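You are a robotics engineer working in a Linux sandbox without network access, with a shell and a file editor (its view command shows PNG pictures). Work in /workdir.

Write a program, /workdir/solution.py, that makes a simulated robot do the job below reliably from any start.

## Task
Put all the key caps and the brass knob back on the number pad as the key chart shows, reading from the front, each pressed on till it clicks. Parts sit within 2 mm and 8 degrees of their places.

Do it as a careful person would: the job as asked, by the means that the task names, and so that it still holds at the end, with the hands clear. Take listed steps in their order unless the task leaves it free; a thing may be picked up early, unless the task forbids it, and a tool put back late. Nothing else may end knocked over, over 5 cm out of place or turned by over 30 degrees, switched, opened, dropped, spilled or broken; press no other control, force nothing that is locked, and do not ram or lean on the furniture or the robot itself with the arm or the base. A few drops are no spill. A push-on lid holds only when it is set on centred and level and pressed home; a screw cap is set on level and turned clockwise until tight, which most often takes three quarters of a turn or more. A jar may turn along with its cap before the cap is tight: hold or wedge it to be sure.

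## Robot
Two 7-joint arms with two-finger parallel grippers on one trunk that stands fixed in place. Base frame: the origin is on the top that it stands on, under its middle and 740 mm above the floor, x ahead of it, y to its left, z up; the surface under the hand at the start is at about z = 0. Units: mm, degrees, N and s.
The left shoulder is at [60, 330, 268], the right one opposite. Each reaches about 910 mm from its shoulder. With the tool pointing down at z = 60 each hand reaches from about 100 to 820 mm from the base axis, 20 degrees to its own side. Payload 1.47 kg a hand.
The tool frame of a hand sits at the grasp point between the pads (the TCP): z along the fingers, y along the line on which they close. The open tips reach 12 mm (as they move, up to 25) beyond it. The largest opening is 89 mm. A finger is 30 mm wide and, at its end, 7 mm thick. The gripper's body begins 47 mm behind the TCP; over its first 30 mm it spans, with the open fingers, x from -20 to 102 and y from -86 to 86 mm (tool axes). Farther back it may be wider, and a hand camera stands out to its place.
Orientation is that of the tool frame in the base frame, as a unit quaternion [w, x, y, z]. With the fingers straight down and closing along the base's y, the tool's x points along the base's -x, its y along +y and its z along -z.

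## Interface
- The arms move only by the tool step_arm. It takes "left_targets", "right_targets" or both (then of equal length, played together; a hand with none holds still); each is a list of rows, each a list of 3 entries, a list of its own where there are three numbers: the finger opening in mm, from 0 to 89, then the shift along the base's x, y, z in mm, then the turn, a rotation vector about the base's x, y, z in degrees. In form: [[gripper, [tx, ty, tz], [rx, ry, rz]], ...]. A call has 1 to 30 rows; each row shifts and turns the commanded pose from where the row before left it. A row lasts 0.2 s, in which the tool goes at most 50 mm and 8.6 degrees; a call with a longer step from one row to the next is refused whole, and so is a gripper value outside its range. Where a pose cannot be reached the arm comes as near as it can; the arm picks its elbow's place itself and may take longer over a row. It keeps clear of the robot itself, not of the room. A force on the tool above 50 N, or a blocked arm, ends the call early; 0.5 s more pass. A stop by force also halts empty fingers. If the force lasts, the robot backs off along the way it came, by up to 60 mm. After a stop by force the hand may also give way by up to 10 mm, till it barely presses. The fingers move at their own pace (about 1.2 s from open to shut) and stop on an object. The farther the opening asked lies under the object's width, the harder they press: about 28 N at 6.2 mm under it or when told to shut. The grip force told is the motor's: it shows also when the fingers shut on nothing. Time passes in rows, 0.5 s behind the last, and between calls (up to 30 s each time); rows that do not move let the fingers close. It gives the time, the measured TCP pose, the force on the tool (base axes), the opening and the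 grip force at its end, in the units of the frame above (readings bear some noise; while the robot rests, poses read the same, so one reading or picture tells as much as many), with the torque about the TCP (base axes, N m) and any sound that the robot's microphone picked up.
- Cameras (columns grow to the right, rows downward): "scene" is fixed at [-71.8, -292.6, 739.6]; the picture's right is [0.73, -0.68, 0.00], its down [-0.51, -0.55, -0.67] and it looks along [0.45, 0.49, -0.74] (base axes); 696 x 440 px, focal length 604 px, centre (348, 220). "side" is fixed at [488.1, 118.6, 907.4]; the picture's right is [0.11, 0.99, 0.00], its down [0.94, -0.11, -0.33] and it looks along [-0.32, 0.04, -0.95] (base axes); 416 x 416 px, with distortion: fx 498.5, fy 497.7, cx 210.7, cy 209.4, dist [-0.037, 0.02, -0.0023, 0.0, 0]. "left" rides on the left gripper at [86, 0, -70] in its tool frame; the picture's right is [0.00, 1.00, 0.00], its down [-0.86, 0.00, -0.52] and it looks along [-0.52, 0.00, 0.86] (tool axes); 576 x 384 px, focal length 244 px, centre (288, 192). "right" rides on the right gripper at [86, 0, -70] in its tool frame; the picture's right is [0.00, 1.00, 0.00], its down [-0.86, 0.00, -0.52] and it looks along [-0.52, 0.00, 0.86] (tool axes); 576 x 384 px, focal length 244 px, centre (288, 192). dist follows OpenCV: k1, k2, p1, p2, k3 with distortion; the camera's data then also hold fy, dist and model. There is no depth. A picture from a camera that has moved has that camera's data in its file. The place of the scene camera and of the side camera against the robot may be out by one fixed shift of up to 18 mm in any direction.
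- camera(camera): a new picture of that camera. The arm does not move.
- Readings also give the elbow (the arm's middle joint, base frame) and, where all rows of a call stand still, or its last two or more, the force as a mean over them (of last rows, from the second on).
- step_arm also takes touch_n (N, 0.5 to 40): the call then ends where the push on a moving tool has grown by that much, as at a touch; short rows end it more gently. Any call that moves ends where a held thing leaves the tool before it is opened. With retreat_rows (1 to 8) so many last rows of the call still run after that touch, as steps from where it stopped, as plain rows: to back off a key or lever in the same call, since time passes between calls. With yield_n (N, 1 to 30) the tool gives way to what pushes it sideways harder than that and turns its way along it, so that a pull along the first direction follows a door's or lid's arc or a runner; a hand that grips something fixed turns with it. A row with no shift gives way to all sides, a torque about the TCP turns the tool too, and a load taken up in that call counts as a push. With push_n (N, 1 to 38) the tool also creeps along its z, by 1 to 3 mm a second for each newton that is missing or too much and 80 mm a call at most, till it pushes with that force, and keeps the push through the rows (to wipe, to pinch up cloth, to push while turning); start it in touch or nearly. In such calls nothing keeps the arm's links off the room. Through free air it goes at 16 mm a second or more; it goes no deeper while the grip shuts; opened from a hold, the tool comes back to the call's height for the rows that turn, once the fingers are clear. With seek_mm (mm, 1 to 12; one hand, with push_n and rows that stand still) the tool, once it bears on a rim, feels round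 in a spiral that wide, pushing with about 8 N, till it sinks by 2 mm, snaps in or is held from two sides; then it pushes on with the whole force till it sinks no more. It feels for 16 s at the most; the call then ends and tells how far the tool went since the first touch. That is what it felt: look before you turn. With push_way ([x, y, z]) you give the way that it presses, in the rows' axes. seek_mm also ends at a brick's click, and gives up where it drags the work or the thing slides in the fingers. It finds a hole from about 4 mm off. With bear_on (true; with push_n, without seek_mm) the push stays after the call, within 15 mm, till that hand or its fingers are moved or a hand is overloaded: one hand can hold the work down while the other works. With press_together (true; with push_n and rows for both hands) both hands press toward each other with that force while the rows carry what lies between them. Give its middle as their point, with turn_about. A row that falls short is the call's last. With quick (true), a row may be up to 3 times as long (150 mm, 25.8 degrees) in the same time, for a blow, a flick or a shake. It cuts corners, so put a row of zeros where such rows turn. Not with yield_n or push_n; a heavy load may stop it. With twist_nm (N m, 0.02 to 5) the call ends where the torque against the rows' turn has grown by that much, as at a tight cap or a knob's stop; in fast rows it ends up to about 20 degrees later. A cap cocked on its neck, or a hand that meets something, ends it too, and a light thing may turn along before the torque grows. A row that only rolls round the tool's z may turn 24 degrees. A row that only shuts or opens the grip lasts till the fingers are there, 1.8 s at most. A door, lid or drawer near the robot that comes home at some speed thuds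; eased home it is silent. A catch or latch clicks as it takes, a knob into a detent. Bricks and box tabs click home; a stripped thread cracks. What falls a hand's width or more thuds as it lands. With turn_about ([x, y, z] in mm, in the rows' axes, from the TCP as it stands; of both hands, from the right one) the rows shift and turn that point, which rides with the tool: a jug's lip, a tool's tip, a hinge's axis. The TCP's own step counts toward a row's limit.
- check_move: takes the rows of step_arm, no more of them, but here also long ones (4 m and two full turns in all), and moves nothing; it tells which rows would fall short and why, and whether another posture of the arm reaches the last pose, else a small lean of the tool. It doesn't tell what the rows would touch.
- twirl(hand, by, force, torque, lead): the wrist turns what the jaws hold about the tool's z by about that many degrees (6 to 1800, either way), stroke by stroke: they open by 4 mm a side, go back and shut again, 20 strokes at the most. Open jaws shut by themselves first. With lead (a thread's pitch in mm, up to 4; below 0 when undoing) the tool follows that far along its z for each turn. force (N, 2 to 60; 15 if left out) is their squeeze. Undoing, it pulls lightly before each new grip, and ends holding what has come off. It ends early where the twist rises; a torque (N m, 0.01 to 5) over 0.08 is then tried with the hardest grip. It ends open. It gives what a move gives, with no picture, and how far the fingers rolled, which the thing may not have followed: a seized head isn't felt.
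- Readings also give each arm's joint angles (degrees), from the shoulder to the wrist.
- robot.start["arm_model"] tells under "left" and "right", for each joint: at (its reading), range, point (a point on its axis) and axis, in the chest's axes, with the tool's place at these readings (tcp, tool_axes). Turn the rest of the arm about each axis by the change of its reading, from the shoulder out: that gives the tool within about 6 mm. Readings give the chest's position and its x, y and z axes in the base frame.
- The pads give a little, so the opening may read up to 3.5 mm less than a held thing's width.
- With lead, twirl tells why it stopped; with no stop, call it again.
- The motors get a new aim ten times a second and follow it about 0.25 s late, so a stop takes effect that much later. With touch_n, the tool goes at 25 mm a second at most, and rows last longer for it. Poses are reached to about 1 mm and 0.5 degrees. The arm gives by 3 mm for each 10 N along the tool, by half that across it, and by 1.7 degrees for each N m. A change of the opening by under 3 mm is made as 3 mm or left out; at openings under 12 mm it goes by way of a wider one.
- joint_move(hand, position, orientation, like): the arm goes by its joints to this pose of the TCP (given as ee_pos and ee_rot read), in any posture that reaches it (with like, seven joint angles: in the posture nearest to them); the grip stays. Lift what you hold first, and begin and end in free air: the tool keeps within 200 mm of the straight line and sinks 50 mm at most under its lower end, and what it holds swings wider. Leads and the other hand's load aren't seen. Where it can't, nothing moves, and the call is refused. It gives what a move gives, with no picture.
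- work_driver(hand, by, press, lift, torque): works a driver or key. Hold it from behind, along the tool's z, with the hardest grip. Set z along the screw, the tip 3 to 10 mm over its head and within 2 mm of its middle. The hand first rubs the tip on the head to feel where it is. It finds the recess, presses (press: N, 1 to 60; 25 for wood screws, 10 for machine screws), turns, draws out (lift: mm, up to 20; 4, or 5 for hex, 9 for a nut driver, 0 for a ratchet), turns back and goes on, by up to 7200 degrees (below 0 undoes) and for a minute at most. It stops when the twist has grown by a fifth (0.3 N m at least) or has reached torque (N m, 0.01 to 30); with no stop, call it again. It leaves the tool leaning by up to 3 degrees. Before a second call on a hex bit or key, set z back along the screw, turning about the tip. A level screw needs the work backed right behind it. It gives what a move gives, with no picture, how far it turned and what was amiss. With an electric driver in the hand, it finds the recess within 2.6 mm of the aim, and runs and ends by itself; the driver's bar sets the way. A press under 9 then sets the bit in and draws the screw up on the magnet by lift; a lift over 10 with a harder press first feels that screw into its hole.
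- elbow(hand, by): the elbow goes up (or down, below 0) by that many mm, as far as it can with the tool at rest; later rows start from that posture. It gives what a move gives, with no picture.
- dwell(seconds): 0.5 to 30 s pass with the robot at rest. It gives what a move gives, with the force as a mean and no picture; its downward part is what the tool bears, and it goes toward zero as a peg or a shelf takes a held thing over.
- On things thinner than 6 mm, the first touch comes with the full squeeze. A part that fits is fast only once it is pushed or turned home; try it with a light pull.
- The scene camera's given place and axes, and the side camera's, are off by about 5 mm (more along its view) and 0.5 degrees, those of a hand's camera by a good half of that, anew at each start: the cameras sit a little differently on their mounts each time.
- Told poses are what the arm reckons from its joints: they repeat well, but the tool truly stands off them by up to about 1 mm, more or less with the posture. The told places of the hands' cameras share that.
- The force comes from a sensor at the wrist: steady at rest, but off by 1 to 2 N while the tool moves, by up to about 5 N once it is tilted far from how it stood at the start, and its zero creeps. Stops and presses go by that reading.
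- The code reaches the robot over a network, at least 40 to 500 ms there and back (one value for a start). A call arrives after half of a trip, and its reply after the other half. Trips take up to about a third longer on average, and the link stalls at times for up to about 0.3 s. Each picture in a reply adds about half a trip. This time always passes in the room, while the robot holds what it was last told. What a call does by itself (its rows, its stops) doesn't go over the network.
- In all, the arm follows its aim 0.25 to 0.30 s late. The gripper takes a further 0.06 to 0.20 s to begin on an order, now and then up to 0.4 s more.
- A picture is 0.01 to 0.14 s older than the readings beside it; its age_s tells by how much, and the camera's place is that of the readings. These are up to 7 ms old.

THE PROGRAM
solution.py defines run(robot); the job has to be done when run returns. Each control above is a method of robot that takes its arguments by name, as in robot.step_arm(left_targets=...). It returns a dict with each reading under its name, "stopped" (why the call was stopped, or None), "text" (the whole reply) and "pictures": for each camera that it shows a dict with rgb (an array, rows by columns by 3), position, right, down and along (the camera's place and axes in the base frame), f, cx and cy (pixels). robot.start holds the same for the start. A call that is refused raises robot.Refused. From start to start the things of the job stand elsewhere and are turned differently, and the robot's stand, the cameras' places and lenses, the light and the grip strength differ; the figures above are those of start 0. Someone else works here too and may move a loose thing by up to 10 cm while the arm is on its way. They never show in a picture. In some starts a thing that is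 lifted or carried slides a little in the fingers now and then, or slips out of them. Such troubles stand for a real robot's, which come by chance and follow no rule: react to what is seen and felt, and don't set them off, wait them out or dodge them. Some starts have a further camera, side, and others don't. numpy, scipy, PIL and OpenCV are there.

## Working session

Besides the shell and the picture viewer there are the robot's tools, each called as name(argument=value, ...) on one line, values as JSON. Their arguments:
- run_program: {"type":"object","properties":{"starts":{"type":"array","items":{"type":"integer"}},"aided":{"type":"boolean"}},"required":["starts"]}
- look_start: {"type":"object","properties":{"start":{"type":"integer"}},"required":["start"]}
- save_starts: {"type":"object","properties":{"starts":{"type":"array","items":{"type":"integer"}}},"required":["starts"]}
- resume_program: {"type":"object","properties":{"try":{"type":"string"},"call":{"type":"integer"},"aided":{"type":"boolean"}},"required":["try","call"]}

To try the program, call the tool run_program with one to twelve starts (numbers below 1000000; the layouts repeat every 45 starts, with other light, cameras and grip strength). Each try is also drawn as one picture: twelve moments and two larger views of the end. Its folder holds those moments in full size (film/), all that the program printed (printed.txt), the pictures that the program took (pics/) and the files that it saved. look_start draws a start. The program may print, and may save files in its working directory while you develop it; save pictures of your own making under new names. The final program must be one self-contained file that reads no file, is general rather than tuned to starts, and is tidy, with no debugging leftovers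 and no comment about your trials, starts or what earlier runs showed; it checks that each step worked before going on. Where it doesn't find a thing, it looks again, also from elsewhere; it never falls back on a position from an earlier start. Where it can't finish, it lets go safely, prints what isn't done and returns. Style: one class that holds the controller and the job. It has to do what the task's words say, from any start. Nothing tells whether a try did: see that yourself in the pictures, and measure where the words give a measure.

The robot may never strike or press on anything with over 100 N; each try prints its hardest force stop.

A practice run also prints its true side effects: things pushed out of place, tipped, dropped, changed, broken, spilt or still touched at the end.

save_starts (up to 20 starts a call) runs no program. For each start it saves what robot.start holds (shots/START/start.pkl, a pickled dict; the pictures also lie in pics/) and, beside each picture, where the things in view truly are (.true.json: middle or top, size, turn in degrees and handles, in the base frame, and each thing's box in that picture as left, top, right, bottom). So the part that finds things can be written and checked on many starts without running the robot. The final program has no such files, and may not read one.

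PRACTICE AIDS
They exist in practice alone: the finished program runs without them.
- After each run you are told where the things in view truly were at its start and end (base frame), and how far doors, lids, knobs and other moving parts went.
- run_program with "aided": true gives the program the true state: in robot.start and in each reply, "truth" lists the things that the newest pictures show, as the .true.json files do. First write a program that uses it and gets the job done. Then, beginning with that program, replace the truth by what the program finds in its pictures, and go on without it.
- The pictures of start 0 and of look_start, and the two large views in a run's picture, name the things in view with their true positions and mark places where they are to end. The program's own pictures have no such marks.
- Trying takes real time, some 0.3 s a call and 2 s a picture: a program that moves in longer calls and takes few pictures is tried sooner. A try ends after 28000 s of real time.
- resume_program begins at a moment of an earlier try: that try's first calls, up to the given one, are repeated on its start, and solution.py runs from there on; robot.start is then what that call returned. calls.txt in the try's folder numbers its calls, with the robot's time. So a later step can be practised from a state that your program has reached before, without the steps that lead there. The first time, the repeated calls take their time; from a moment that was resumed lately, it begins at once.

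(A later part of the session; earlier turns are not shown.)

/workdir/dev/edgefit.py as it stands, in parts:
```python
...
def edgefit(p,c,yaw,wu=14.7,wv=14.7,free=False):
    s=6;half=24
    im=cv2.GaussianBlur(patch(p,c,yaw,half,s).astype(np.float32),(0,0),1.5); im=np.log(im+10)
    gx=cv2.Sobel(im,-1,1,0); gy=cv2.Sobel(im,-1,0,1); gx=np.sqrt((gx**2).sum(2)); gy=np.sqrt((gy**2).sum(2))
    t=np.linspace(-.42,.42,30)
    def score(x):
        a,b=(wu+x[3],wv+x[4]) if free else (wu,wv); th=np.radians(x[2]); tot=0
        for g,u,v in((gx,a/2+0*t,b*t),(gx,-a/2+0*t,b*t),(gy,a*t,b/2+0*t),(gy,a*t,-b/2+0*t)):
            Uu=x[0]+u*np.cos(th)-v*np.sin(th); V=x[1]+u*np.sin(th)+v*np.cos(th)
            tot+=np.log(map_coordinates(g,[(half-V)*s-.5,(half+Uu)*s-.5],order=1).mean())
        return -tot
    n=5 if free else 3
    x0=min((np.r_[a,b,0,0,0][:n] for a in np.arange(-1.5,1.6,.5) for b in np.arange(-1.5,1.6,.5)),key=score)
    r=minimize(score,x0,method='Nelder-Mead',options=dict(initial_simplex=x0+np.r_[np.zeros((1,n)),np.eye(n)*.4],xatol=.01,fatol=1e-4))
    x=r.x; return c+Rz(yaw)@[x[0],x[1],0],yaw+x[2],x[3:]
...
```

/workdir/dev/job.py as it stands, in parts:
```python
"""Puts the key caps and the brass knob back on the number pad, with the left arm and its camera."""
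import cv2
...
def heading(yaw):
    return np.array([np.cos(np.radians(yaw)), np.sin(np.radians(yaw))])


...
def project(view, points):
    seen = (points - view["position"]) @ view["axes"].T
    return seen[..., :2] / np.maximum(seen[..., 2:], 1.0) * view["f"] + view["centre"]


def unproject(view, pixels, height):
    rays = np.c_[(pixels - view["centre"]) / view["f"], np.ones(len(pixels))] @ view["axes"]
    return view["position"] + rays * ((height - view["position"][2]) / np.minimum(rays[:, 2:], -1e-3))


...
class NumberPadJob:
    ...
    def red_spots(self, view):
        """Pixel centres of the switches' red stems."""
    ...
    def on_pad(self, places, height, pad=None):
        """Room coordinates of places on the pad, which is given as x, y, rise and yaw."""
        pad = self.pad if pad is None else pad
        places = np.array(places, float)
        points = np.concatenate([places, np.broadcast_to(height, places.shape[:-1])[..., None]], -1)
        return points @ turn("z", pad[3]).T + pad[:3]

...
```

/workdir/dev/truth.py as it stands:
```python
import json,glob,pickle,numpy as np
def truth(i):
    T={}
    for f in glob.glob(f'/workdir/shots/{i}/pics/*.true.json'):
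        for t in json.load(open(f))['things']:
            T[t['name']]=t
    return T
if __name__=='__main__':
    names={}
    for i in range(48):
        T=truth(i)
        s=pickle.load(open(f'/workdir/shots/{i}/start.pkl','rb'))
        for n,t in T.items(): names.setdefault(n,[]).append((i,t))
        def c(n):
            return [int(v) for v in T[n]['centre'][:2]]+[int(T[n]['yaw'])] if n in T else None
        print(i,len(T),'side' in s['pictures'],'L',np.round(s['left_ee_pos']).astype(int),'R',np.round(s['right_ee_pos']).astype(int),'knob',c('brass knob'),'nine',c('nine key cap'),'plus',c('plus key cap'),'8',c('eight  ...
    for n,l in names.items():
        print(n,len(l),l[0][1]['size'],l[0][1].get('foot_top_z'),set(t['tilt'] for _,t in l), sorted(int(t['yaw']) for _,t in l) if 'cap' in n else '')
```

```bash
cd /workdir; cut -c1-170 runs/010_start13/log.txt | grep -v PICTURE | head -48; python - <<'E'
import pickle,cv2,numpy as np
S=pickle.load(open('runs/010_start13/shots.pkl','rb')); print([s['tag'] for s in S])
ims=[S[k]['pic']['rgb'][:,:,::-1] for k in(2,9,10,12)]
cv2.imwrite('dev/a.png',np.vstack([np.hstack(ims[:2]),np.hstack(ims[2:])]))
E
```

```text
1 step_ t 4.2 [369.7, 384.6, 340.7] F [-0.1, -0.1, 0.0] op 88.8 0.0 q [-32 -33  16 127   9  85 160]  cl [99] 
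2 step_ t 6.7 [369.6, 384.6, 340.6] F [0.0, -0.1, 0.1] op 0.0 22.7 q [-32 -33  16 127   9  85 160]  cl [99] 
3 joint t 8.7 [341.0, 201.2, 105.1] F [0.4, 0.1, -0.2] op 0.0 23.3 q [-31 -34  59 156  39  50 130] 0 cl [134  72  24  75] 
5 joint t 13.9 [300.0, 207.5, 150.4] F [0.7, 0.5, 0.4] op 0.0 22.6 q [ -67  -34   73  138 -141  -59  -17] 1 cl [196  48  34 120] 
7 step_ t 15.5 [324.5, 208.4, 71.8] F [0.1, 0.7, 0.5] op 0.0 22.8 q [ -89  -33   97  138 -133  -47  -23]  cl [136  82  41  42] 
9 step_ t 17.5 [300.1, 207.7, 61.3] F [0.4, 0.3, 0.1] op 0.0 22.1 q [ -83  -31   94  143 -132  -44  -23]  cl [152  79  37  31] 
10 step_ t 20.6 [299.8, 207.1, 53.4] F [0.4, 0.2, 0.6] op 0.0 22.8 q [ -85  -31   97  144 -131  -43  -24]  cl [148  80  36  23] ['stopped in row 12 (left hand): the force
11 step_ t 21.6 [299.8, 207.3, 105.5] F [-0.1, 0.4, 0.3] op 0.0 22.6 q [ -73  -31   82  141 -138  -51  -18]  cl [174  69  37  76] 
12 joint t 24.3 [300.0, 206.8, 150.1] F [0.4, 0.0, 0.4] op 0.0 23.1 q [ -68  -36   73  138 -139  -60   71] 0 cl [185  52  34 120] 
14 step_ t 25.9 [298.5, 231.3, 71.8] F [0.1, -0.3, -0.1] op 0.0 22.3 q [ -82  -31   88  145 -134  -45   62]  cl [148  71  35  42] 
16 step_ t 27.9 [299.9, 207.3, 61.3] F [0.3, 0.2, -0.2] op 0.0 22.4 q [ -82  -33   93  144 -130  -45   64]  cl [141  70  36  31] 
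17 step_ t 31.0 [300.2, 207.2, 53.3] F [0.0, 0.0, 0.1] op 0.0 22.5 q [ -84  -33   95  144 -129  -44   63]  cl [136  72  36  23] ['stopped in row 12 (left hand): the force
18 step_ t 32.1 [299.8, 207.2, 105.2] F [0.2, 0.1, 0.2] op 0.0 22.4 q [ -74  -34   82  141 -135  -53   68]  cl [163  58  39  75] 
19 joint t 34.6 [300.1, 207.3, 150.0] F [0.2, -0.1, -0.1] op 0.0 22.7 q [ -73  -49   71  140 -129  -69  149] 0 cl [163  12  25 120] 
21 step_ t 36.2 [274.4, 206.4, 71.9] F [-0.2, 0.1, 0.4] op 0.0 23.1 q [ -73  -47   81  150 -119  -57  144]  cl [146  10  30  42] 
23 step_ t 38.2 [300.2, 207.3, 61.1] F [-0.1, 0.3, 0.2] op 0.0 22.5 q [ -81  -47   88  146 -117  -56  142]  cl [118  26  32  31] 
24 step_ t 41.3 [299.9, 207.6, 53.5] F [0.5, 0.1, 0.2] op 0.0 22.0 q [ -82  -47   89  147 -116  -55  141]  cl [115  28  33  24] ['stopped in row 12 (left hand): the force
25 step_ t 42.4 [299.9, 206.9, 104.9] F [0.6, 0.3, -0.6] op 0.0 23.0 q [ -76  -48   79  144 -124  -62  146]  cl [140  15  28  75] 
26 joint t 48.2 [299.7, 207.6, 149.6] F [0.1, 0.2, 0.3] op 0.0 22.2 q [ -67  -33   73  137 -142  -58 -105] 2 cl [185  65  32 120] 
28 step_ t 49.8 [301.0, 182.0, 71.6] F [0.5, 0.6, 0.1] op 0.0 23.5 q [ -80  -32   95  140 -133  -47 -106]  cl [144  67  40  42] 
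30 step_ t 51.8 [299.5, 207.1, 61.3] F [-0.1, 0.1, 0.5] op 0.0 23.3 q [ -84  -29   95  143 -134  -43 -111]  cl [141  80  37  31] 
31 step_ t 54.9 [300.2, 207.4, 53.3] F [0.3, 0.1, 0.4] op 0.0 23.1 q [ -86  -29   97  143 -132  -42 -112]  cl [136  81  37  24] ['stopped in row 12 (left hand): the force
32 step_ t 56.0 [300.1, 207.3, 105.7] F [0.1, 0.1, -0.2] op 0.0 22.7 q [ -73  -30   83  140 -139  -50 -106]  cl [162  76  35  76] 
33 joint t 59.0 [319.2, 153.9, 237.4] F [0.9, 0.1, 0.3] op 0.0 22.7 q [  -1    0    0  132 -134  -67 -103] 7 cl [ 56 140  27 209] 
34 joint t 62.4 [242.1, 353.7, 104.9] F [0.1, 0.2, -0.1] op 0.0 22.4 q [ 106   26 -129  156 -150  -45  -93] 0 cl [40 57 24 75] 
36 joint t 64.0 [268.6, 291.6, 105.0] F [0.2, 0.6, 0.3] op 0.0 22.6 q [ 106   33 -114  153 -139  -50  -86] 0 cl [109  57  28  75] 
37 step_ t 65.1 [268.4, 291.5, 69.8] F [0.5, 0.1, -0.1] op 0.0 22.5 q [  99   28 -105  154 -136  -42  -88]  cl [107  57  26  40] 
39 step_ t 66.6 [268.3, 291.4, 105.5] F [0.8, 0.3, 0.1] op 0.0 23.1 q [ 106   33 -115  153 -139  -50  -86]  cl [109  57  27  76] 
40 joint t 68.6 [219.3, 353.5, 105.0] F [0.1, -0.2, 0.1] op 0.0 22.7 q [ 108   32 -135  161 -149  -47 -144] 1 cl [34 22 19 75] 
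41 step_ t 69.7 [220.1, 353.2, 69.9] F [0.1, 0.3, 0.6] op 0.0 22.8 q [ 104   24 -128  163 -147  -37 -143]  cl [35 22 18 40] 
43 step_ t 71.2 [220.8, 353.8, 105.2] F [0.3, 0.3, 0.0] op 0.0 22.9 q [ 107   32 -134  161 -148  -47 -144]  cl [34 23 19 75] 
44 joint t 72.5 [288.3, 350.1, 104.5] F [-0.1, 0.0, 0.3] op 0.0 22.3 q [  86   30 -109  149 -140  -49 -143] 0 cl [43 89 31 74] 
46 joint t 74.2 [290.8, 278.5, 105.5] F [0.4, 0.0, 0.2] op 0.0 23.0 q [ 102   30 -107  147 -140  -49 -125] 0 cl [127  89  33  75] 
47 step_ t 75.3 [290.1, 278.6, 70.1] F [0.0, 0.5, -0.1] op 0.0 22.3 q [  94   26  -97  149 -138  -42 -127]  cl [126  97  31  40] 
49 step_ t 76.8 [290.9, 278.3, 105.9] F [0.4, 0.0, -0.1] op 0.0 22.5 q [ 102   30 -107  147 -141  -49 -125]  cl [128  90  33  76] 
50 joint t 78.1 [285.0, 358.8, 104.6] F [-0.1, -0.2, 0.1] op 0.0 22.4 q [  91   22 -112  148 -150  -44 -135] 0 cl [39 87 25 75] 
51 step_ t 79.2 [284.9, 358.0, 70.1] F [0.4, 0.0, -0.1] op 0.0 22.7 q [  79   17  -98  149 -150  -37 -133]  cl [41 87 24 40] 
53 step_ t 80.7 [284.9, 358.0, 105.3] F [0.4, 0.5, 0.1] op 0.0 22.4 q [  92   22 -113  148 -150  -44 -134]  cl [41 87 24 75] 
54 joint t 82.1 [352.9, 355.0, 105.1] F [0.3, 0.1, 0.3] op 0.0 23.0 q [  66   28  -87  135 -142  -49 -136] 2 cl [ 48 154  32  75] 
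56 joint t 83.6 [355.4, 282.7, 104.8] F [-0.1, 0.7, 0.4] op 0.0 23.0 q [  79   29  -86  134 -140  -50 -124] 0 cl [108 127  34  75] 
57 step_ t 84.7 [355.0, 283.5, 69.5] F [0.5, 0.3, -0.1] op 0.0 23.7 q [  71   30  -78  136 -136  -45 -128]  cl [ 90 140  38  40] 
59 step_ t 86.2 [355.4, 283.1, 104.6] F [0.3, 0.4, -0.1] op 0.0 23.1 q [  78   28  -85  134 -141  -50 -123]  cl [108 130  33  75] 
60 joint t 87.4 [349.7, 363.1, 105.0] F [-0.1, 0.2, 0.3] op 0.0 22.5 q [  64   23  -84  135 -146  -47 -133] 3 cl [ 41 152  28  75] 
61 step_ t 88.5 [349.9, 363.1, 69.7] F [0.6, 0.3, 0.5] op 0.0 23.1 q [  55   25  -75  137 -142  -42 -138]  cl [ 39 152  33  40] 
63 step_ t 90.0 [349.4, 362.6, 104.8] F [-0.2, 0.3, 0.2] op 0.0 22.6 q [  64   23  -84  135 -147  -47 -132]  cl [ 42 152  27  75] 
64 joint t 92.7 [233.8, 31.0, 105.0] F [0.2, 0.7, 0.0] op 0.0 22.9 q [ 116   31  -72  123 -141  -52 -114] 1 cl [164  49  33  75] 
66 joint t 94.5 [196.3, 10.6, 105.2] F [0.1, 0.1, 0.0] op 0.0 22.8 q [ 114   24  -59  121 -152  -49 -141] 3 cl [130  42  22  75] 
67 step_ t 96.4 [196.2, 9.8, 70.1] F [0.1, 0.0, 0.0] op 0.0 22.9 q [ 109   27  -54  123 -147  -44 -145]  cl [132  42  27  40] 
['', 'cal', 'cal', 'cal', 'cal', 'cal', 'cal', 'cal', 'cal', 'survey', 'close', 'close', 'survey', 'close', 'close', 'survey', 'close', 'close', 'survey', 'close', 'close', 'survey', 'close', 'close', 'survey', 'close', 'close']
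```

View /workdir/dev/a.png

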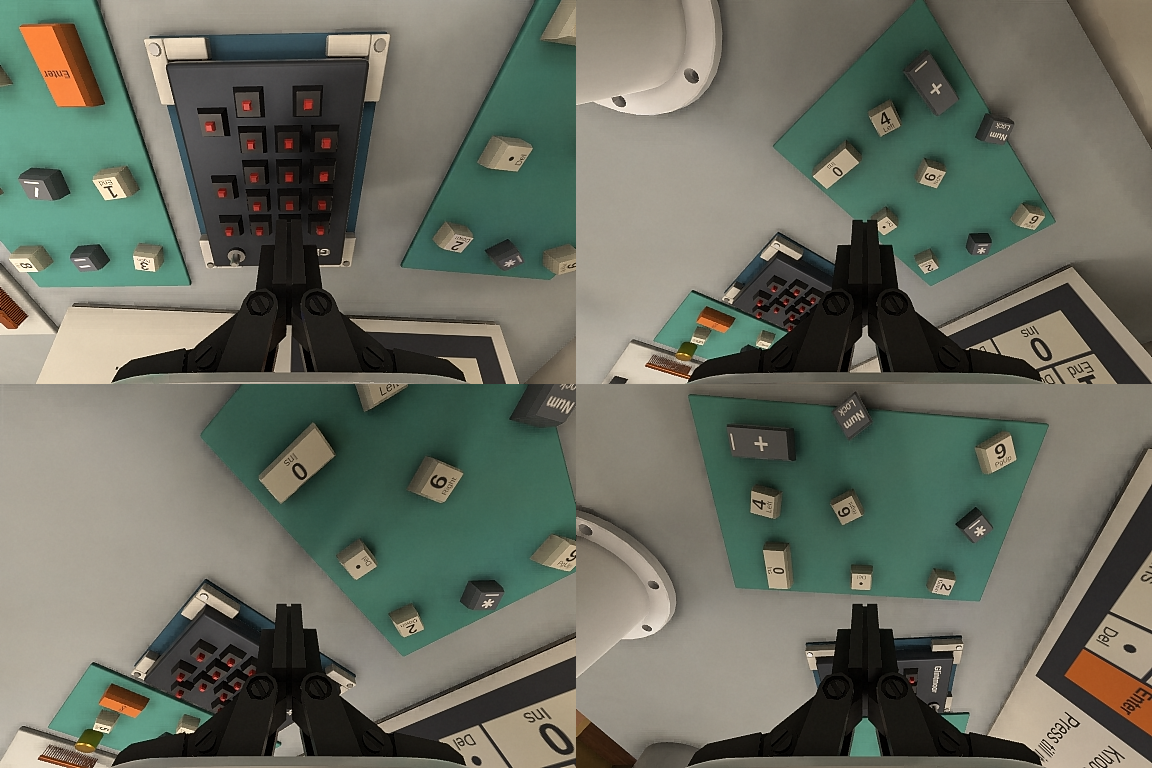

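```bash
cd /workdir; cat > dev/tmpl.py <<'E'
import sys; sys.path.insert(0,'/workdir/dev')
from job import *
import pickle,glob
from truth import truth
view_of=lambda p,m: NumberPadJob.view_of(None,p,m)
def grid(c,yaw,hx,hy,s,z=16):
    u=(np.arange(int(round(2*hx*s)))+.5)/s-hx; v=hy-(np.arange(int(round(2*hy*s)))+.5)/s
    G=np.array(c[:2])+u[None,:,None]*heading(yaw)+v[:,None,None]*heading(yaw+90)
    return np.dstack([G,np.full(G.shape[:2],z)])
def patch(v,c,yaw,hx,hy,s,z=16):
    px=project(v,grid(c,yaw,hx,hy,s,z)).astype(np.float32)-.5
    return cv2.remap(v['rgb'],px[...,0],px[...,1],cv2.INTER_CUBIC)
def views(run):
    S=pickle.load(open(f'/workdir/runs/{run}/shots.pkl','rb')); m=S[-1]['mount']
    return [dict(view_of(s['pic'],m),tag=s['tag']) for s in S]
if __name__=='__main__':
    ims=[]
    for i in(3,13,30):
        V=views(f'010_start{i}'); T=truth(i); c=np.mean([T[n+' key cap']['centre'] for n in('four','two','six')],0)
        acc=0;w=0
        for v in V[9:18]:
            G=grid(c-[10,20,0],-90,70,110,2); px=project(v,G); d=np.linalg.norm(G-v['position'],axis=2)
            ok=(px[...,0]>0)&(px[...,0]<576)&(px[...,1]>0)&(px[...,1]<210); k=ok*(100/d)**8
            acc=acc+patch(v,c-[10,20,0],-90,70,110,2)*k[...,None]; w=w+k
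        ims.append(acc/(w[...,None]+1e-9)); print(i,c-[10,20,0])
    cv2.imwrite('/workdir/dev/a.png',np.hstack(ims)[:,:,::-1])
E
python dev/tmpl.py
```

```text
3 [313.33333333 285.          10.        ]
13 [273.33333333 353.66666667  10.        ]
30 [326. 261.  10.][ WARN:0@0.674] global loadsave.cpp:1063 imwrite_ Unsupported depth image for selected encoder is fallbacked to CV_8U.
```

View /workdir/dev/a.png

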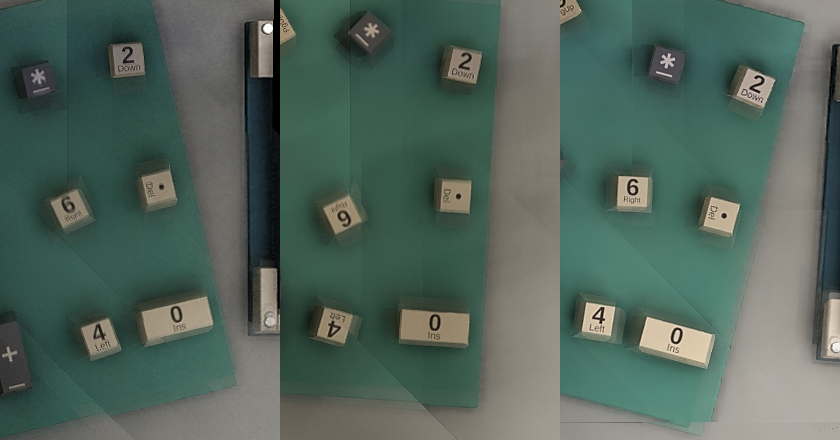

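```bash
cd /workdir; cat > dev/tmpl2.py <<'E'
from tmpl import *
from scipy.optimize import minimize
np.set_printoptions(suppress=True,precision=2,linewidth=200)
EX={3:{'zero':(264.8,267,-79),'dot':(329.8,276.5,-169)},13:{'zero':(219.8,346.7,-92),'dot':(285.3,336.7,178)},30:{'zero':(265,273,-100),'dot':(328.5,251,170)}}
HALF={n:(7.5,7.5) for n in CHART}; HALF.update(zero=(17,7.5),plus=(7.5,17),enter=(7.5,17))
VV={i:views(f'010_start{i}') for i in EX}; s=6
def lum(p): return p.mean(2)
def ncc(a,b):
    a=a-a.mean(); b=b-b.mean(); return (a*b).sum()/np.sqrt((a*a).sum()*(b*b).sum())
out={}; tiles=[]
for n in CHART:
    hx,hy=HALF[n]; obs=[]
    for i,V in VV.items():
        T=truth(i); x=np.array(EX[i][n] if n in EX[i] else [*T[n+' key cap']['centre'][:2],T[n+' key cap']['yaw']],float)
        for v in V:
            px=project(v,grid(x,x[2],hx+4,hy+4,.5)); d=np.linalg.norm(np.r_[x[:2],16]-v['position'])
            if px.min()>2 and px[...,0].max()<574 and px[...,1].max()<215 and d<200: obs.append([v,x.copy(),(130/d)**6,x.copy()])
    ref=max(obs,key=lambda o:o[2]); M=lum(patch(ref[0],ref[1],ref[1][2],hx-.5,hy-.5,s))
    for it in range(3):
        for o in obs:
            f=lambda d:-ncc(lum(patch(o[0],o[1][:2]+d[:2],o[1][2]+d[2]*4,hx-.5,hy-.5,s)),M)
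            r=minimize(f,np.zeros(3),method='Nelder-Mead',options=dict(initial_simplex=np.vstack([np.zeros(3),np.eye(3)*.5]),xatol=.01,fatol=1e-4)); o[1]+=r.x*[1,1,4]
        # recentre on the outline
        for k in range(2):
            G=0
            for v,x,w,_ in obs:
                p=np.log(cv2.GaussianBlur(patch(v,x,x[2],hx+3,hy+3,s),(0,0),1)+10); G=G+w*np.dstack([np.linalg.norm(np.gradient(p,axis=a),axis=2) for a in(1,0)])
            H,W=G.shape[:2]
            def ridge(prof,c):
                a=np.arange(len(prof))+.5; m=np.abs(a-c)<1.2*s; j=np.nonzero(m)[0][prof[m].argmax()]
                return a[j]+.5*(prof[j-1]-prof[j+1])/(prof[j-1]-2*prof[j]+prof[j+1])
            E=[]
            for half in(0,1):
                ry=slice(4*s,H//2) if half==0 else slice(H//2,H-4*s); rx=slice(4*s,W//2) if half==0 else slice(W//2,W-4*s)
                a=np.median(G[ry,:,0],0); b=np.median(G[:,rx,1],1)
                E.append([ridge(a,3*s),ridge(a,W-3*s),ridge(b,3*s),ridge(b,H-3*s)])
            E=np.array(E); e=E.mean(0); du=((e[0]+e[1])/2-W/2)/s; dv=-((e[2]+e[3])/2-H/2)/s
            for o in obs: o[1][:2]+=du*heading(o[1][2])+dv*heading(o[1][2]+90)
        if n not in('zero','dot'):
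            dy=np.average([o[1][2]-o[3][2] for o in obs],weights=[o[2] for o in obs])
        else:
            d=(E[1]-E[0]); dy=-np.degrees((d[0]+d[1])*(H/2-4*s)-(d[2]+d[3])*(W/2-4*s))/(2*(H/2-4*s)**2+2*(W/2-4*s)**2)
        for o in obs: o[1][2]-=dy
        P=[patch(v,x,x[2],hx+3,hy+3,s) for v,x,w,_ in obs]; A=np.average([p/np.median(lum(p[3*s:-3*s,3*s:-3*s]))*(70 if n in('lock','divide','times','minus','plus') else 150) for p in P],axis=0,weights=[o[2] for o in obs])
        b=int(3.5*s); M=lum(A[b:-b,b:-b])
    off=np.array([[(o[1]-o[3])[:2]@heading(o[1][2]),(o[1]-o[3])[:2]@heading(o[1][2]+90),o[1][2]-o[3][2]] for o in obs])
    print(n,len(obs),'size',np.round([(e[1]-e[0])/s,(e[3]-e[2])/s],2),'vs truth',off.mean(0),off.std(0))
    out[n]=A; t=np.zeros((240,240,3)); t[:A.shape[0],:A.shape[1]]=A; tiles.append(t)
pickle.dump(out,open('/workdir/dev/legends.pkl','wb'))
small=[out[n] for n in CHART if HALF[n]==(7.5,7.5)]
im=np.vstack([np.hstack(small[:7]),np.hstack(small[7:]),np.hstack([out['zero'],np.rot90(out['plus']),np.rot90(out['enter']),np.zeros((126,162,3))])])
cv2.imwrite('/workdir/dev/a.png',np.clip(im[:,:,::-1]*1.3,0,255).astype(np.uint8))
E
cd dev; python tmpl2.py
```

```text
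lock 12 size [14.25 13.22] vs truth [-1.04  7.55  0.09] [0.48 0.49 0.99]
divide 16 size [14.69 13.26] vs truth [0.28 0.43 0.03] [1.02 0.59 0.16]
times 12 size [15.65 14.66] vs truth [ 1.06 -0.07  0.38] [0.79 0.62 0.94]
minus 15 size [14.72 13.21] vs truth [ 0.07  0.09 -0.03] [1.19 0.43 0.32]
seven 12 size [14.88 14.89] vs truth [ 0.45  0.08 -0.18] [0.56 1.29 1.51]
eight 12 size [14.79 14.85] vs truth [-0.44  1.02  0.11] [0.54 0.82 1.83]
nine 10 size [16.34 14.77] vs truth [-0.81 -0.26 -1.31] [0.9  0.75 4.66]
plus 9 size [14.91 33.49] vs truth [ 0.59 -0.13 -0.01] [0.29 0.54 0.22]
four 15 size [14.81 14.87] vs truth [ 0.08  0.27 -0.04] [0.85 0.41 0.27]
five 11 size [14.78 14.84] vs truth [ 0.28 -0.28 -0.02] [0.86 0.44 0.28]
six 17 size [14.92 14.84] vs truth [ 0.09  0.63 -0.03] [0.77 0.69 0.52]
one 21 size [14.8  14.81] vs truth [ 0.41 -0.26  0.02] [0.92 0.33 0.28]
two 9 size [15.05 15.06] vs truth [-0.07 -1.06  0.79] [0.92 0.67 2.42]
three 7 size [14.9 14.8] vs truth [-0.52  0.02 -0.05] [0.77 0.67 0.3 ]
enter 17 size [16.34 33.78] vs truth [ 0.28 -0.21 -0.19] [0.53 0.2  0.7 ]
zero 14 size [33.86 14.97] vs truth [ 0.22  0.41 -1.44] [0.54 0.67 3.15]
dot 19 size [14.79 14.84] vs truth [ 0.02  1.08 -1.72] [0.38 0.43 3.  ]/workdir/dev/tmpl2.py:27: RuntimeWarning: invalid value encountered in log
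  p=np.log(cv2.GaussianBlur(patch(v,x,x[2],hx+3,hy+3,s),(0,0),1)+10); G=G+w*np.dstack([np.linalg.norm(np.gradient(p,axis=a),axis=2) for a in(1,0)])
```

View /workdir/dev/a.png

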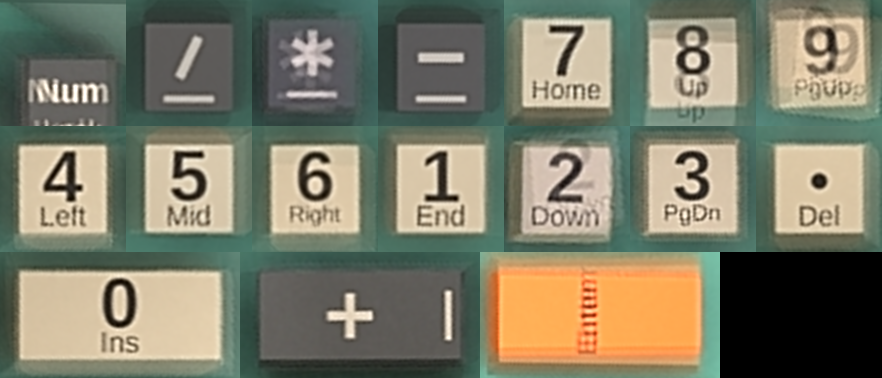

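```bash
cd /workdir/dev; python - <<'E'
s=open('tmpl2.py').read()
s=s.replace('''        for o in obs:
            f=lambda''','''        for o in obs:
            if it==0:
                c=cv2.matchTemplate(lum(patch(o[0],o[1],o[1][2],hx+5.5,hy+5.5,s)).astype(np.float32),M.astype(np.float32),cv2.TM_CCOEFF_NORMED); y,x=np.unravel_index(c.argmax(),c.shape)
                o[1][:2]+=(x/s-6)*heading(o[1][2])-(y/s-6)*heading(o[1][2]+90)
            f=lambda''')
s=s.replace("o[1]+=r.x*[1,1,4]","o[1]+=r.x*[1,1,4]; o[2]*=-r.fun>.6")
s=s.replace("for o in obs: o[1][:2]+=du","du,dv=np.clip([du,dv],-1,1)\n            for o in obs: o[1][:2]+=du")
s=s.replace("a=np.median(G[ry,:,0],0); b=np.median(G[:,rx,1],1)","a=np.percentile(G[ry,:,0],15,axis=0); b=np.percentile(G[:,rx,1],15,axis=1)")
s=s.replace("(0,0),1)+10)","(0,0),1).clip(0)+10)")
s=s.replace("    ref=max(obs,key=lambda o:o[2]);","    ref=max(obs,key=lambda o:o[2]*(np.linalg.norm(o[1][:2]-o[0]['position'][:2])<70)+o[2]*.01);")
s=s.replace("    off=np.array","    obs=[o for o in obs if o[2]>0]; ALL+=[(n,o) for o in obs]\n    off=np.array")
s=s.replace("out={};","ALL=[]; out={};")
s+='''
for i,V in VV.items():
    for k,v in enumerate(V):
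        O=[o for n,o in ALL if o[0] is v and n not in('zero','dot')]
        if len(O)>2:
            d=np.array([o[1][:2]-o[3][:2] for o in O]); print(i,k,len(O),int(v['position'][2]),'yaw',int(np.degrees(np.arctan2(v['axes'][2][1],v['axes'][2][0]))),d.mean(0),d.std(0))
'''
open('tmpl2.py','w').write(s)
E
python tmpl2.py
```

```text
lock 12 size [14.58 14.61] vs truth [-0.06  0.82 -0.06] [0.88 0.47 0.19]
divide 16 size [14.7  14.64] vs truth [ 0.28 -0.27  0.02] [1.02 0.6  0.14]
times 12 size [15.18 14.7 ] vs truth [ 0.63 -0.54  0.01] [0.81 0.68 0.21]
minus 15 size [14.73 14.65] vs truth [ 0.05 -0.63 -0.03] [1.19 0.43 0.33]
seven 12 size [14.86 14.85] vs truth [ 0.4  -0.11  0.03] [0.43 1.4  0.23]
eight 12 size [14.85 14.85] vs truth [-0.48 -0.21  0.06] [0.52 1.24 0.38]
nine 10 size [15.81 14.74] vs truth [-0.34  0.48 -0.08] [0.99 0.66 0.25]
plus 9 size [15.   33.51] vs truth [ 0.65 -0.14 -0.  ] [0.29 0.54 0.18]
four 15 size [14.78 14.87] vs truth [ 0.07  0.26 -0.06] [0.85 0.41 0.29]
five 11 size [14.78 14.83] vs truth [ 0.28 -0.28 -0.02] [0.86 0.44 0.27]
six 17 size [14.88 14.81] vs truth [ 0.1   0.43 -0.03] [0.78 0.76 0.23]
one 21 size [14.78 14.8 ] vs truth [ 0.39 -0.25  0.04] [0.92 0.33 0.3 ]
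two 9 size [14.93 15.08] vs truth [ 0.22 -0.61 -0.01] [0.92 0.91 0.21]
three 7 size [14.9  14.82] vs truth [-0.52  0.03 -0.04] [0.77 0.67 0.27]
enter 17 size [14.89 33.77] vs truth [ 0.75 -0.19 -0.  ] [0.77 0.2  0.26]
zero 14 size [33.81 14.93] vs truth [ 0.22  0.39 -1.59] [0.54 0.66 3.16]
dot 19 size [14.78 14.82] vs truth [ 0.03  1.07 -1.68] [0.38 0.43 2.99]
3 9 3 174 yaw -44 [-1.25 -0.43] [0.59 0.25]
3 11 3 140 yaw -44 [-0.39  0.1 ] [0.58 0.31]
3 12 5 174 yaw -44 [-0.76  0.07] [0.68 0.37]
3 14 4 139 yaw -44 [-0.5  -0.02] [0.86 0.43]
3 15 4 174 yaw -44 [-0.35  0.21] [0.29 0.53]
3 17 3 139 yaw -89 [-0.34 -0.03] [0.15 0.42]
3 18 5 174 yaw -134 [-0.11  0.6 ] [0.22 0.42]
3 20 4 139 yaw -135 [-0.23  0.87] [0.22 0.5 ]
3 21 6 174 yaw -134 [-0.12  0.27] [0.21 0.48]
3 22 3 139 yaw -135 [ 0.04 -0.27] [0.16 0.47]
3 23 4 139 yaw -134 [-0.2   0.69] [0.24 0.5 ]
3 24 4 174 yaw -134 [-0.1  0. ] [0.23 0.38]
3 25 4 139 yaw -134 [-0.05  0.25] [0.15 0.43]
13 9 4 177 yaw -45 [-1.03 -0.9 ] [0.37 0.28]
13 11 3 142 yaw -90 [-0.74 -0.54] [0.46 0.09]
13 12 5 176 yaw -90 [-0.57 -0.47] [0.7  0.34]
13 14 6 142 yaw -90 [-0.87 -0.57] [0.75 0.45]
13 15 4 177 yaw -89 [-0.37 -0.67] [0.51 0.48]
13 17 5 142 yaw -90 [-0.36 -0.45] [0.58 0.48]
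13 18 4 177 yaw -135 [-0.61  0.39] [0.35 0.51]
13 20 4 142 yaw -135 [-0.97  1.01] [0.4  0.59]
13 21 6 177 yaw -135 [-0.75  0.29] [0.37 0.42]
13 22 4 142 yaw -135 [-0.55  0.02] [0.27 0.42]
13 23 4 142 yaw -135 [-1.14  1.01] [0.54 0.38]
13 24 4 177 yaw -135 [-0.39 -0.1 ] [0.23 0.28]
13 25 4 142 yaw -135 [-0.53 -0.12] [0.29 0.26]
13 26 3 142 yaw -135 [-0.67  0.4 ] [0.32 0.39]
30 12 3 177 yaw -44 [ 0.56 -0.95] [0.33 0.21]
30 13 3 143 yaw -44 [ 0.33 -1.24] [0.22 0.23]
30 15 4 177 yaw -44 [ 0.13 -0.96] [0.21 0.24]
30 17 5 143 yaw -89 [ 0.07 -1.29] [0.4  0.33]
30 18 4 178 yaw -135 [-0.4  -1.53] [0.25 0.05]
30 20 4 142 yaw -134 [-0.44 -1.82] [0.25 0.07]
30 21 6 177 yaw -134 [-0.76 -1.8 ] [0.22 0.11]
30 22 3 142 yaw 179 [-0.38 -1.49] [0.23 0.07]
30 23 5 142 yaw -135 [-0.23 -1.62] [0.24 0.13]
30 24 4 177 yaw -135 [-0.58 -1.85] [0.17 0.18]
30 25 3 142 yaw -179 [-0.67 -0.95] [0.19 0.21]
30 26 3 142 yaw -135 [-0.82 -1.9 ] [0.16 0.13]
```

View /workdir/dev/a.png

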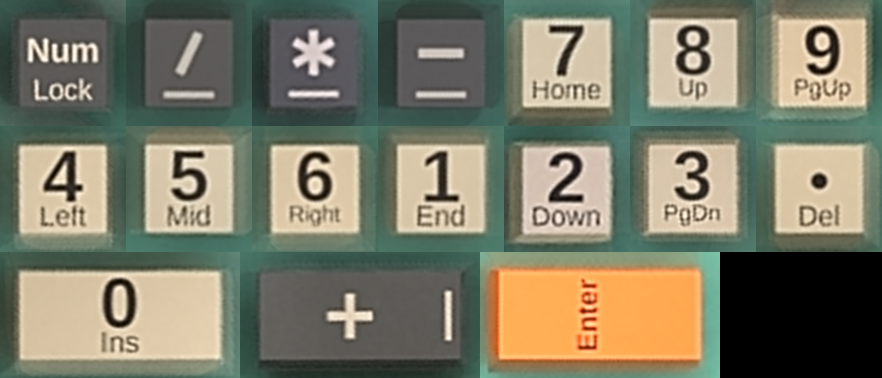

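```bash
cd /workdir/dev; cat > t_knob.py <<'E'
from tmpl import *
rows=[]
for i in(3,13,30):
    V=views(f'010_start{i}'); c=truth(i)['brass knob']['centre']; r=[]
    pad=pickle.load(open(f'/workdir/runs/010_start{i}/shots.pkl','rb'))[-1]['pad']; sh=NumberPadJob.on_pad(None,[62,-28.6],0,pad)
    def pick(c,z,n):
        L=[]
        for v in V:
            px=project(v,np.r_[c[:2],z])
            if 15<px[0]<560 and 15<px[1]<215: L.append((np.linalg.norm(v['position']-np.r_[c[:2],z]),v))
        L.sort(key=lambda l:l[0]); o=[]
        for d,v in L[:n]:
            p=patch(v,c,pad[3]-90,18,18,4.5,z).clip(0,255).astype(np.uint8).copy(); cv2.circle(p,(81,81),1,(255,0,255),-1); o.append(p)
        return o+[o[0]*0]*(n-len(o))
    rows.append(np.hstack(pick(c,19,4)+pick(sh,30,5)))
cv2.imwrite('a.png',np.vstack(rows)[:,:,::-1])
E
python t_knob.py
```

```text
(no output)
```

View /workdir/dev/a.png

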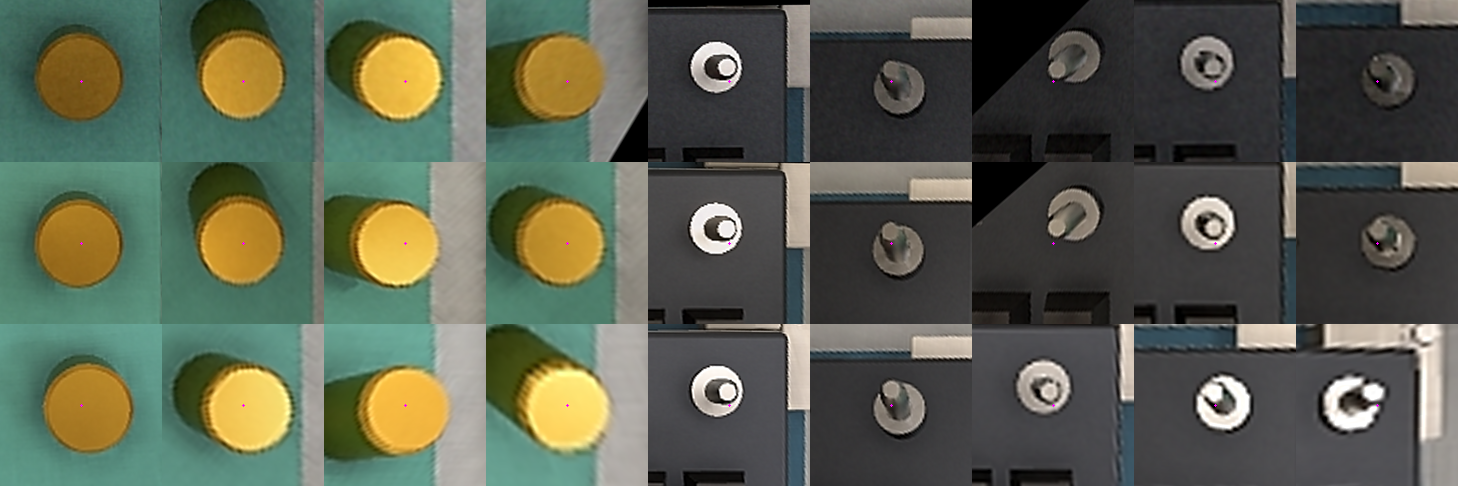

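```bash
cd /workdir/dev; cat > t_shaft.py <<'E'
from tmpl import *
np.set_printoptions(suppress=True,precision=2,linewidth=200)
for i in(3,13,30):
    V=views(f'010_start{i}')[:9]
    pad=pickle.load(open(f'/workdir/runs/010_start{i}/shots.pkl','rb'))[-1]['pad']; sh=NumberPadJob.on_pad(None,[65,-28.6],0,pad)
    A=[];B=[];W=[]
    for v in V:
        px=project(v,np.r_[sh[:2],29])
        if not(15<px[0]<560 and 15<px[1]<215): continue
        t=(sh[:2]-v['position'][:2])/(v['position'][2]-29); t=np.array([t@heading(pad[3]),t@heading(pad[3]+90)])
        # local offset of this view from the nearest stems
        sp=unproject(v,NumberPadJob.red_spots(None,v),26.5+pad[2])[:,:2]; off=[]
        for n in('minus','times','nine'):
            d=sp-NumberPadJob.on_pad(None,SEATS[n],0,pad)[:2]; k=np.linalg.norm(d,axis=1).argmin()
            if np.linalg.norm(d[k])<2: off.append(d[k])
        if not off: continue
        c=sh[:2]+np.mean(off,0)
        p=patch(v,c,pad[3]-90,5,5,10,29+pad[2]).mean(2); T=np.zeros((56,56),np.float32); cv2.circle(T,(27*16+8,27*16+8),21*16,1,-1,shift=4); M=np.zeros_like(T); cv2.circle(M,(27*16+8,27*16+8),27*16,1,-1,shift=4)
        r=cv2.matchTemplate(p,cv2.GaussianBlur(T,(0,0),3),cv2.TM_CCOEFF_NORMED,mask=M); y,x=np.unravel_index(r.argmax(),r.shape)
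        e=np.array([-(y-22)/10,-(x-22)/10]); print(i,t,e,r.max().round(2))
        if r.max()>.6: A+=[[1,0,t[0]],[0,1,t[1]]]; B+=list(e)
    print('shaft',np.linalg.lstsq(np.array(A),np.array(B),rcond=None)[0]+[65,-28.6,29])
E
python t_shaft.py | grep shaft
```

```text
shaft [ 65.15 -28.52  28.89]
shaft [ 65.31 -28.41  28.36]
shaft [ 65.17 -28.35  29.06]
```

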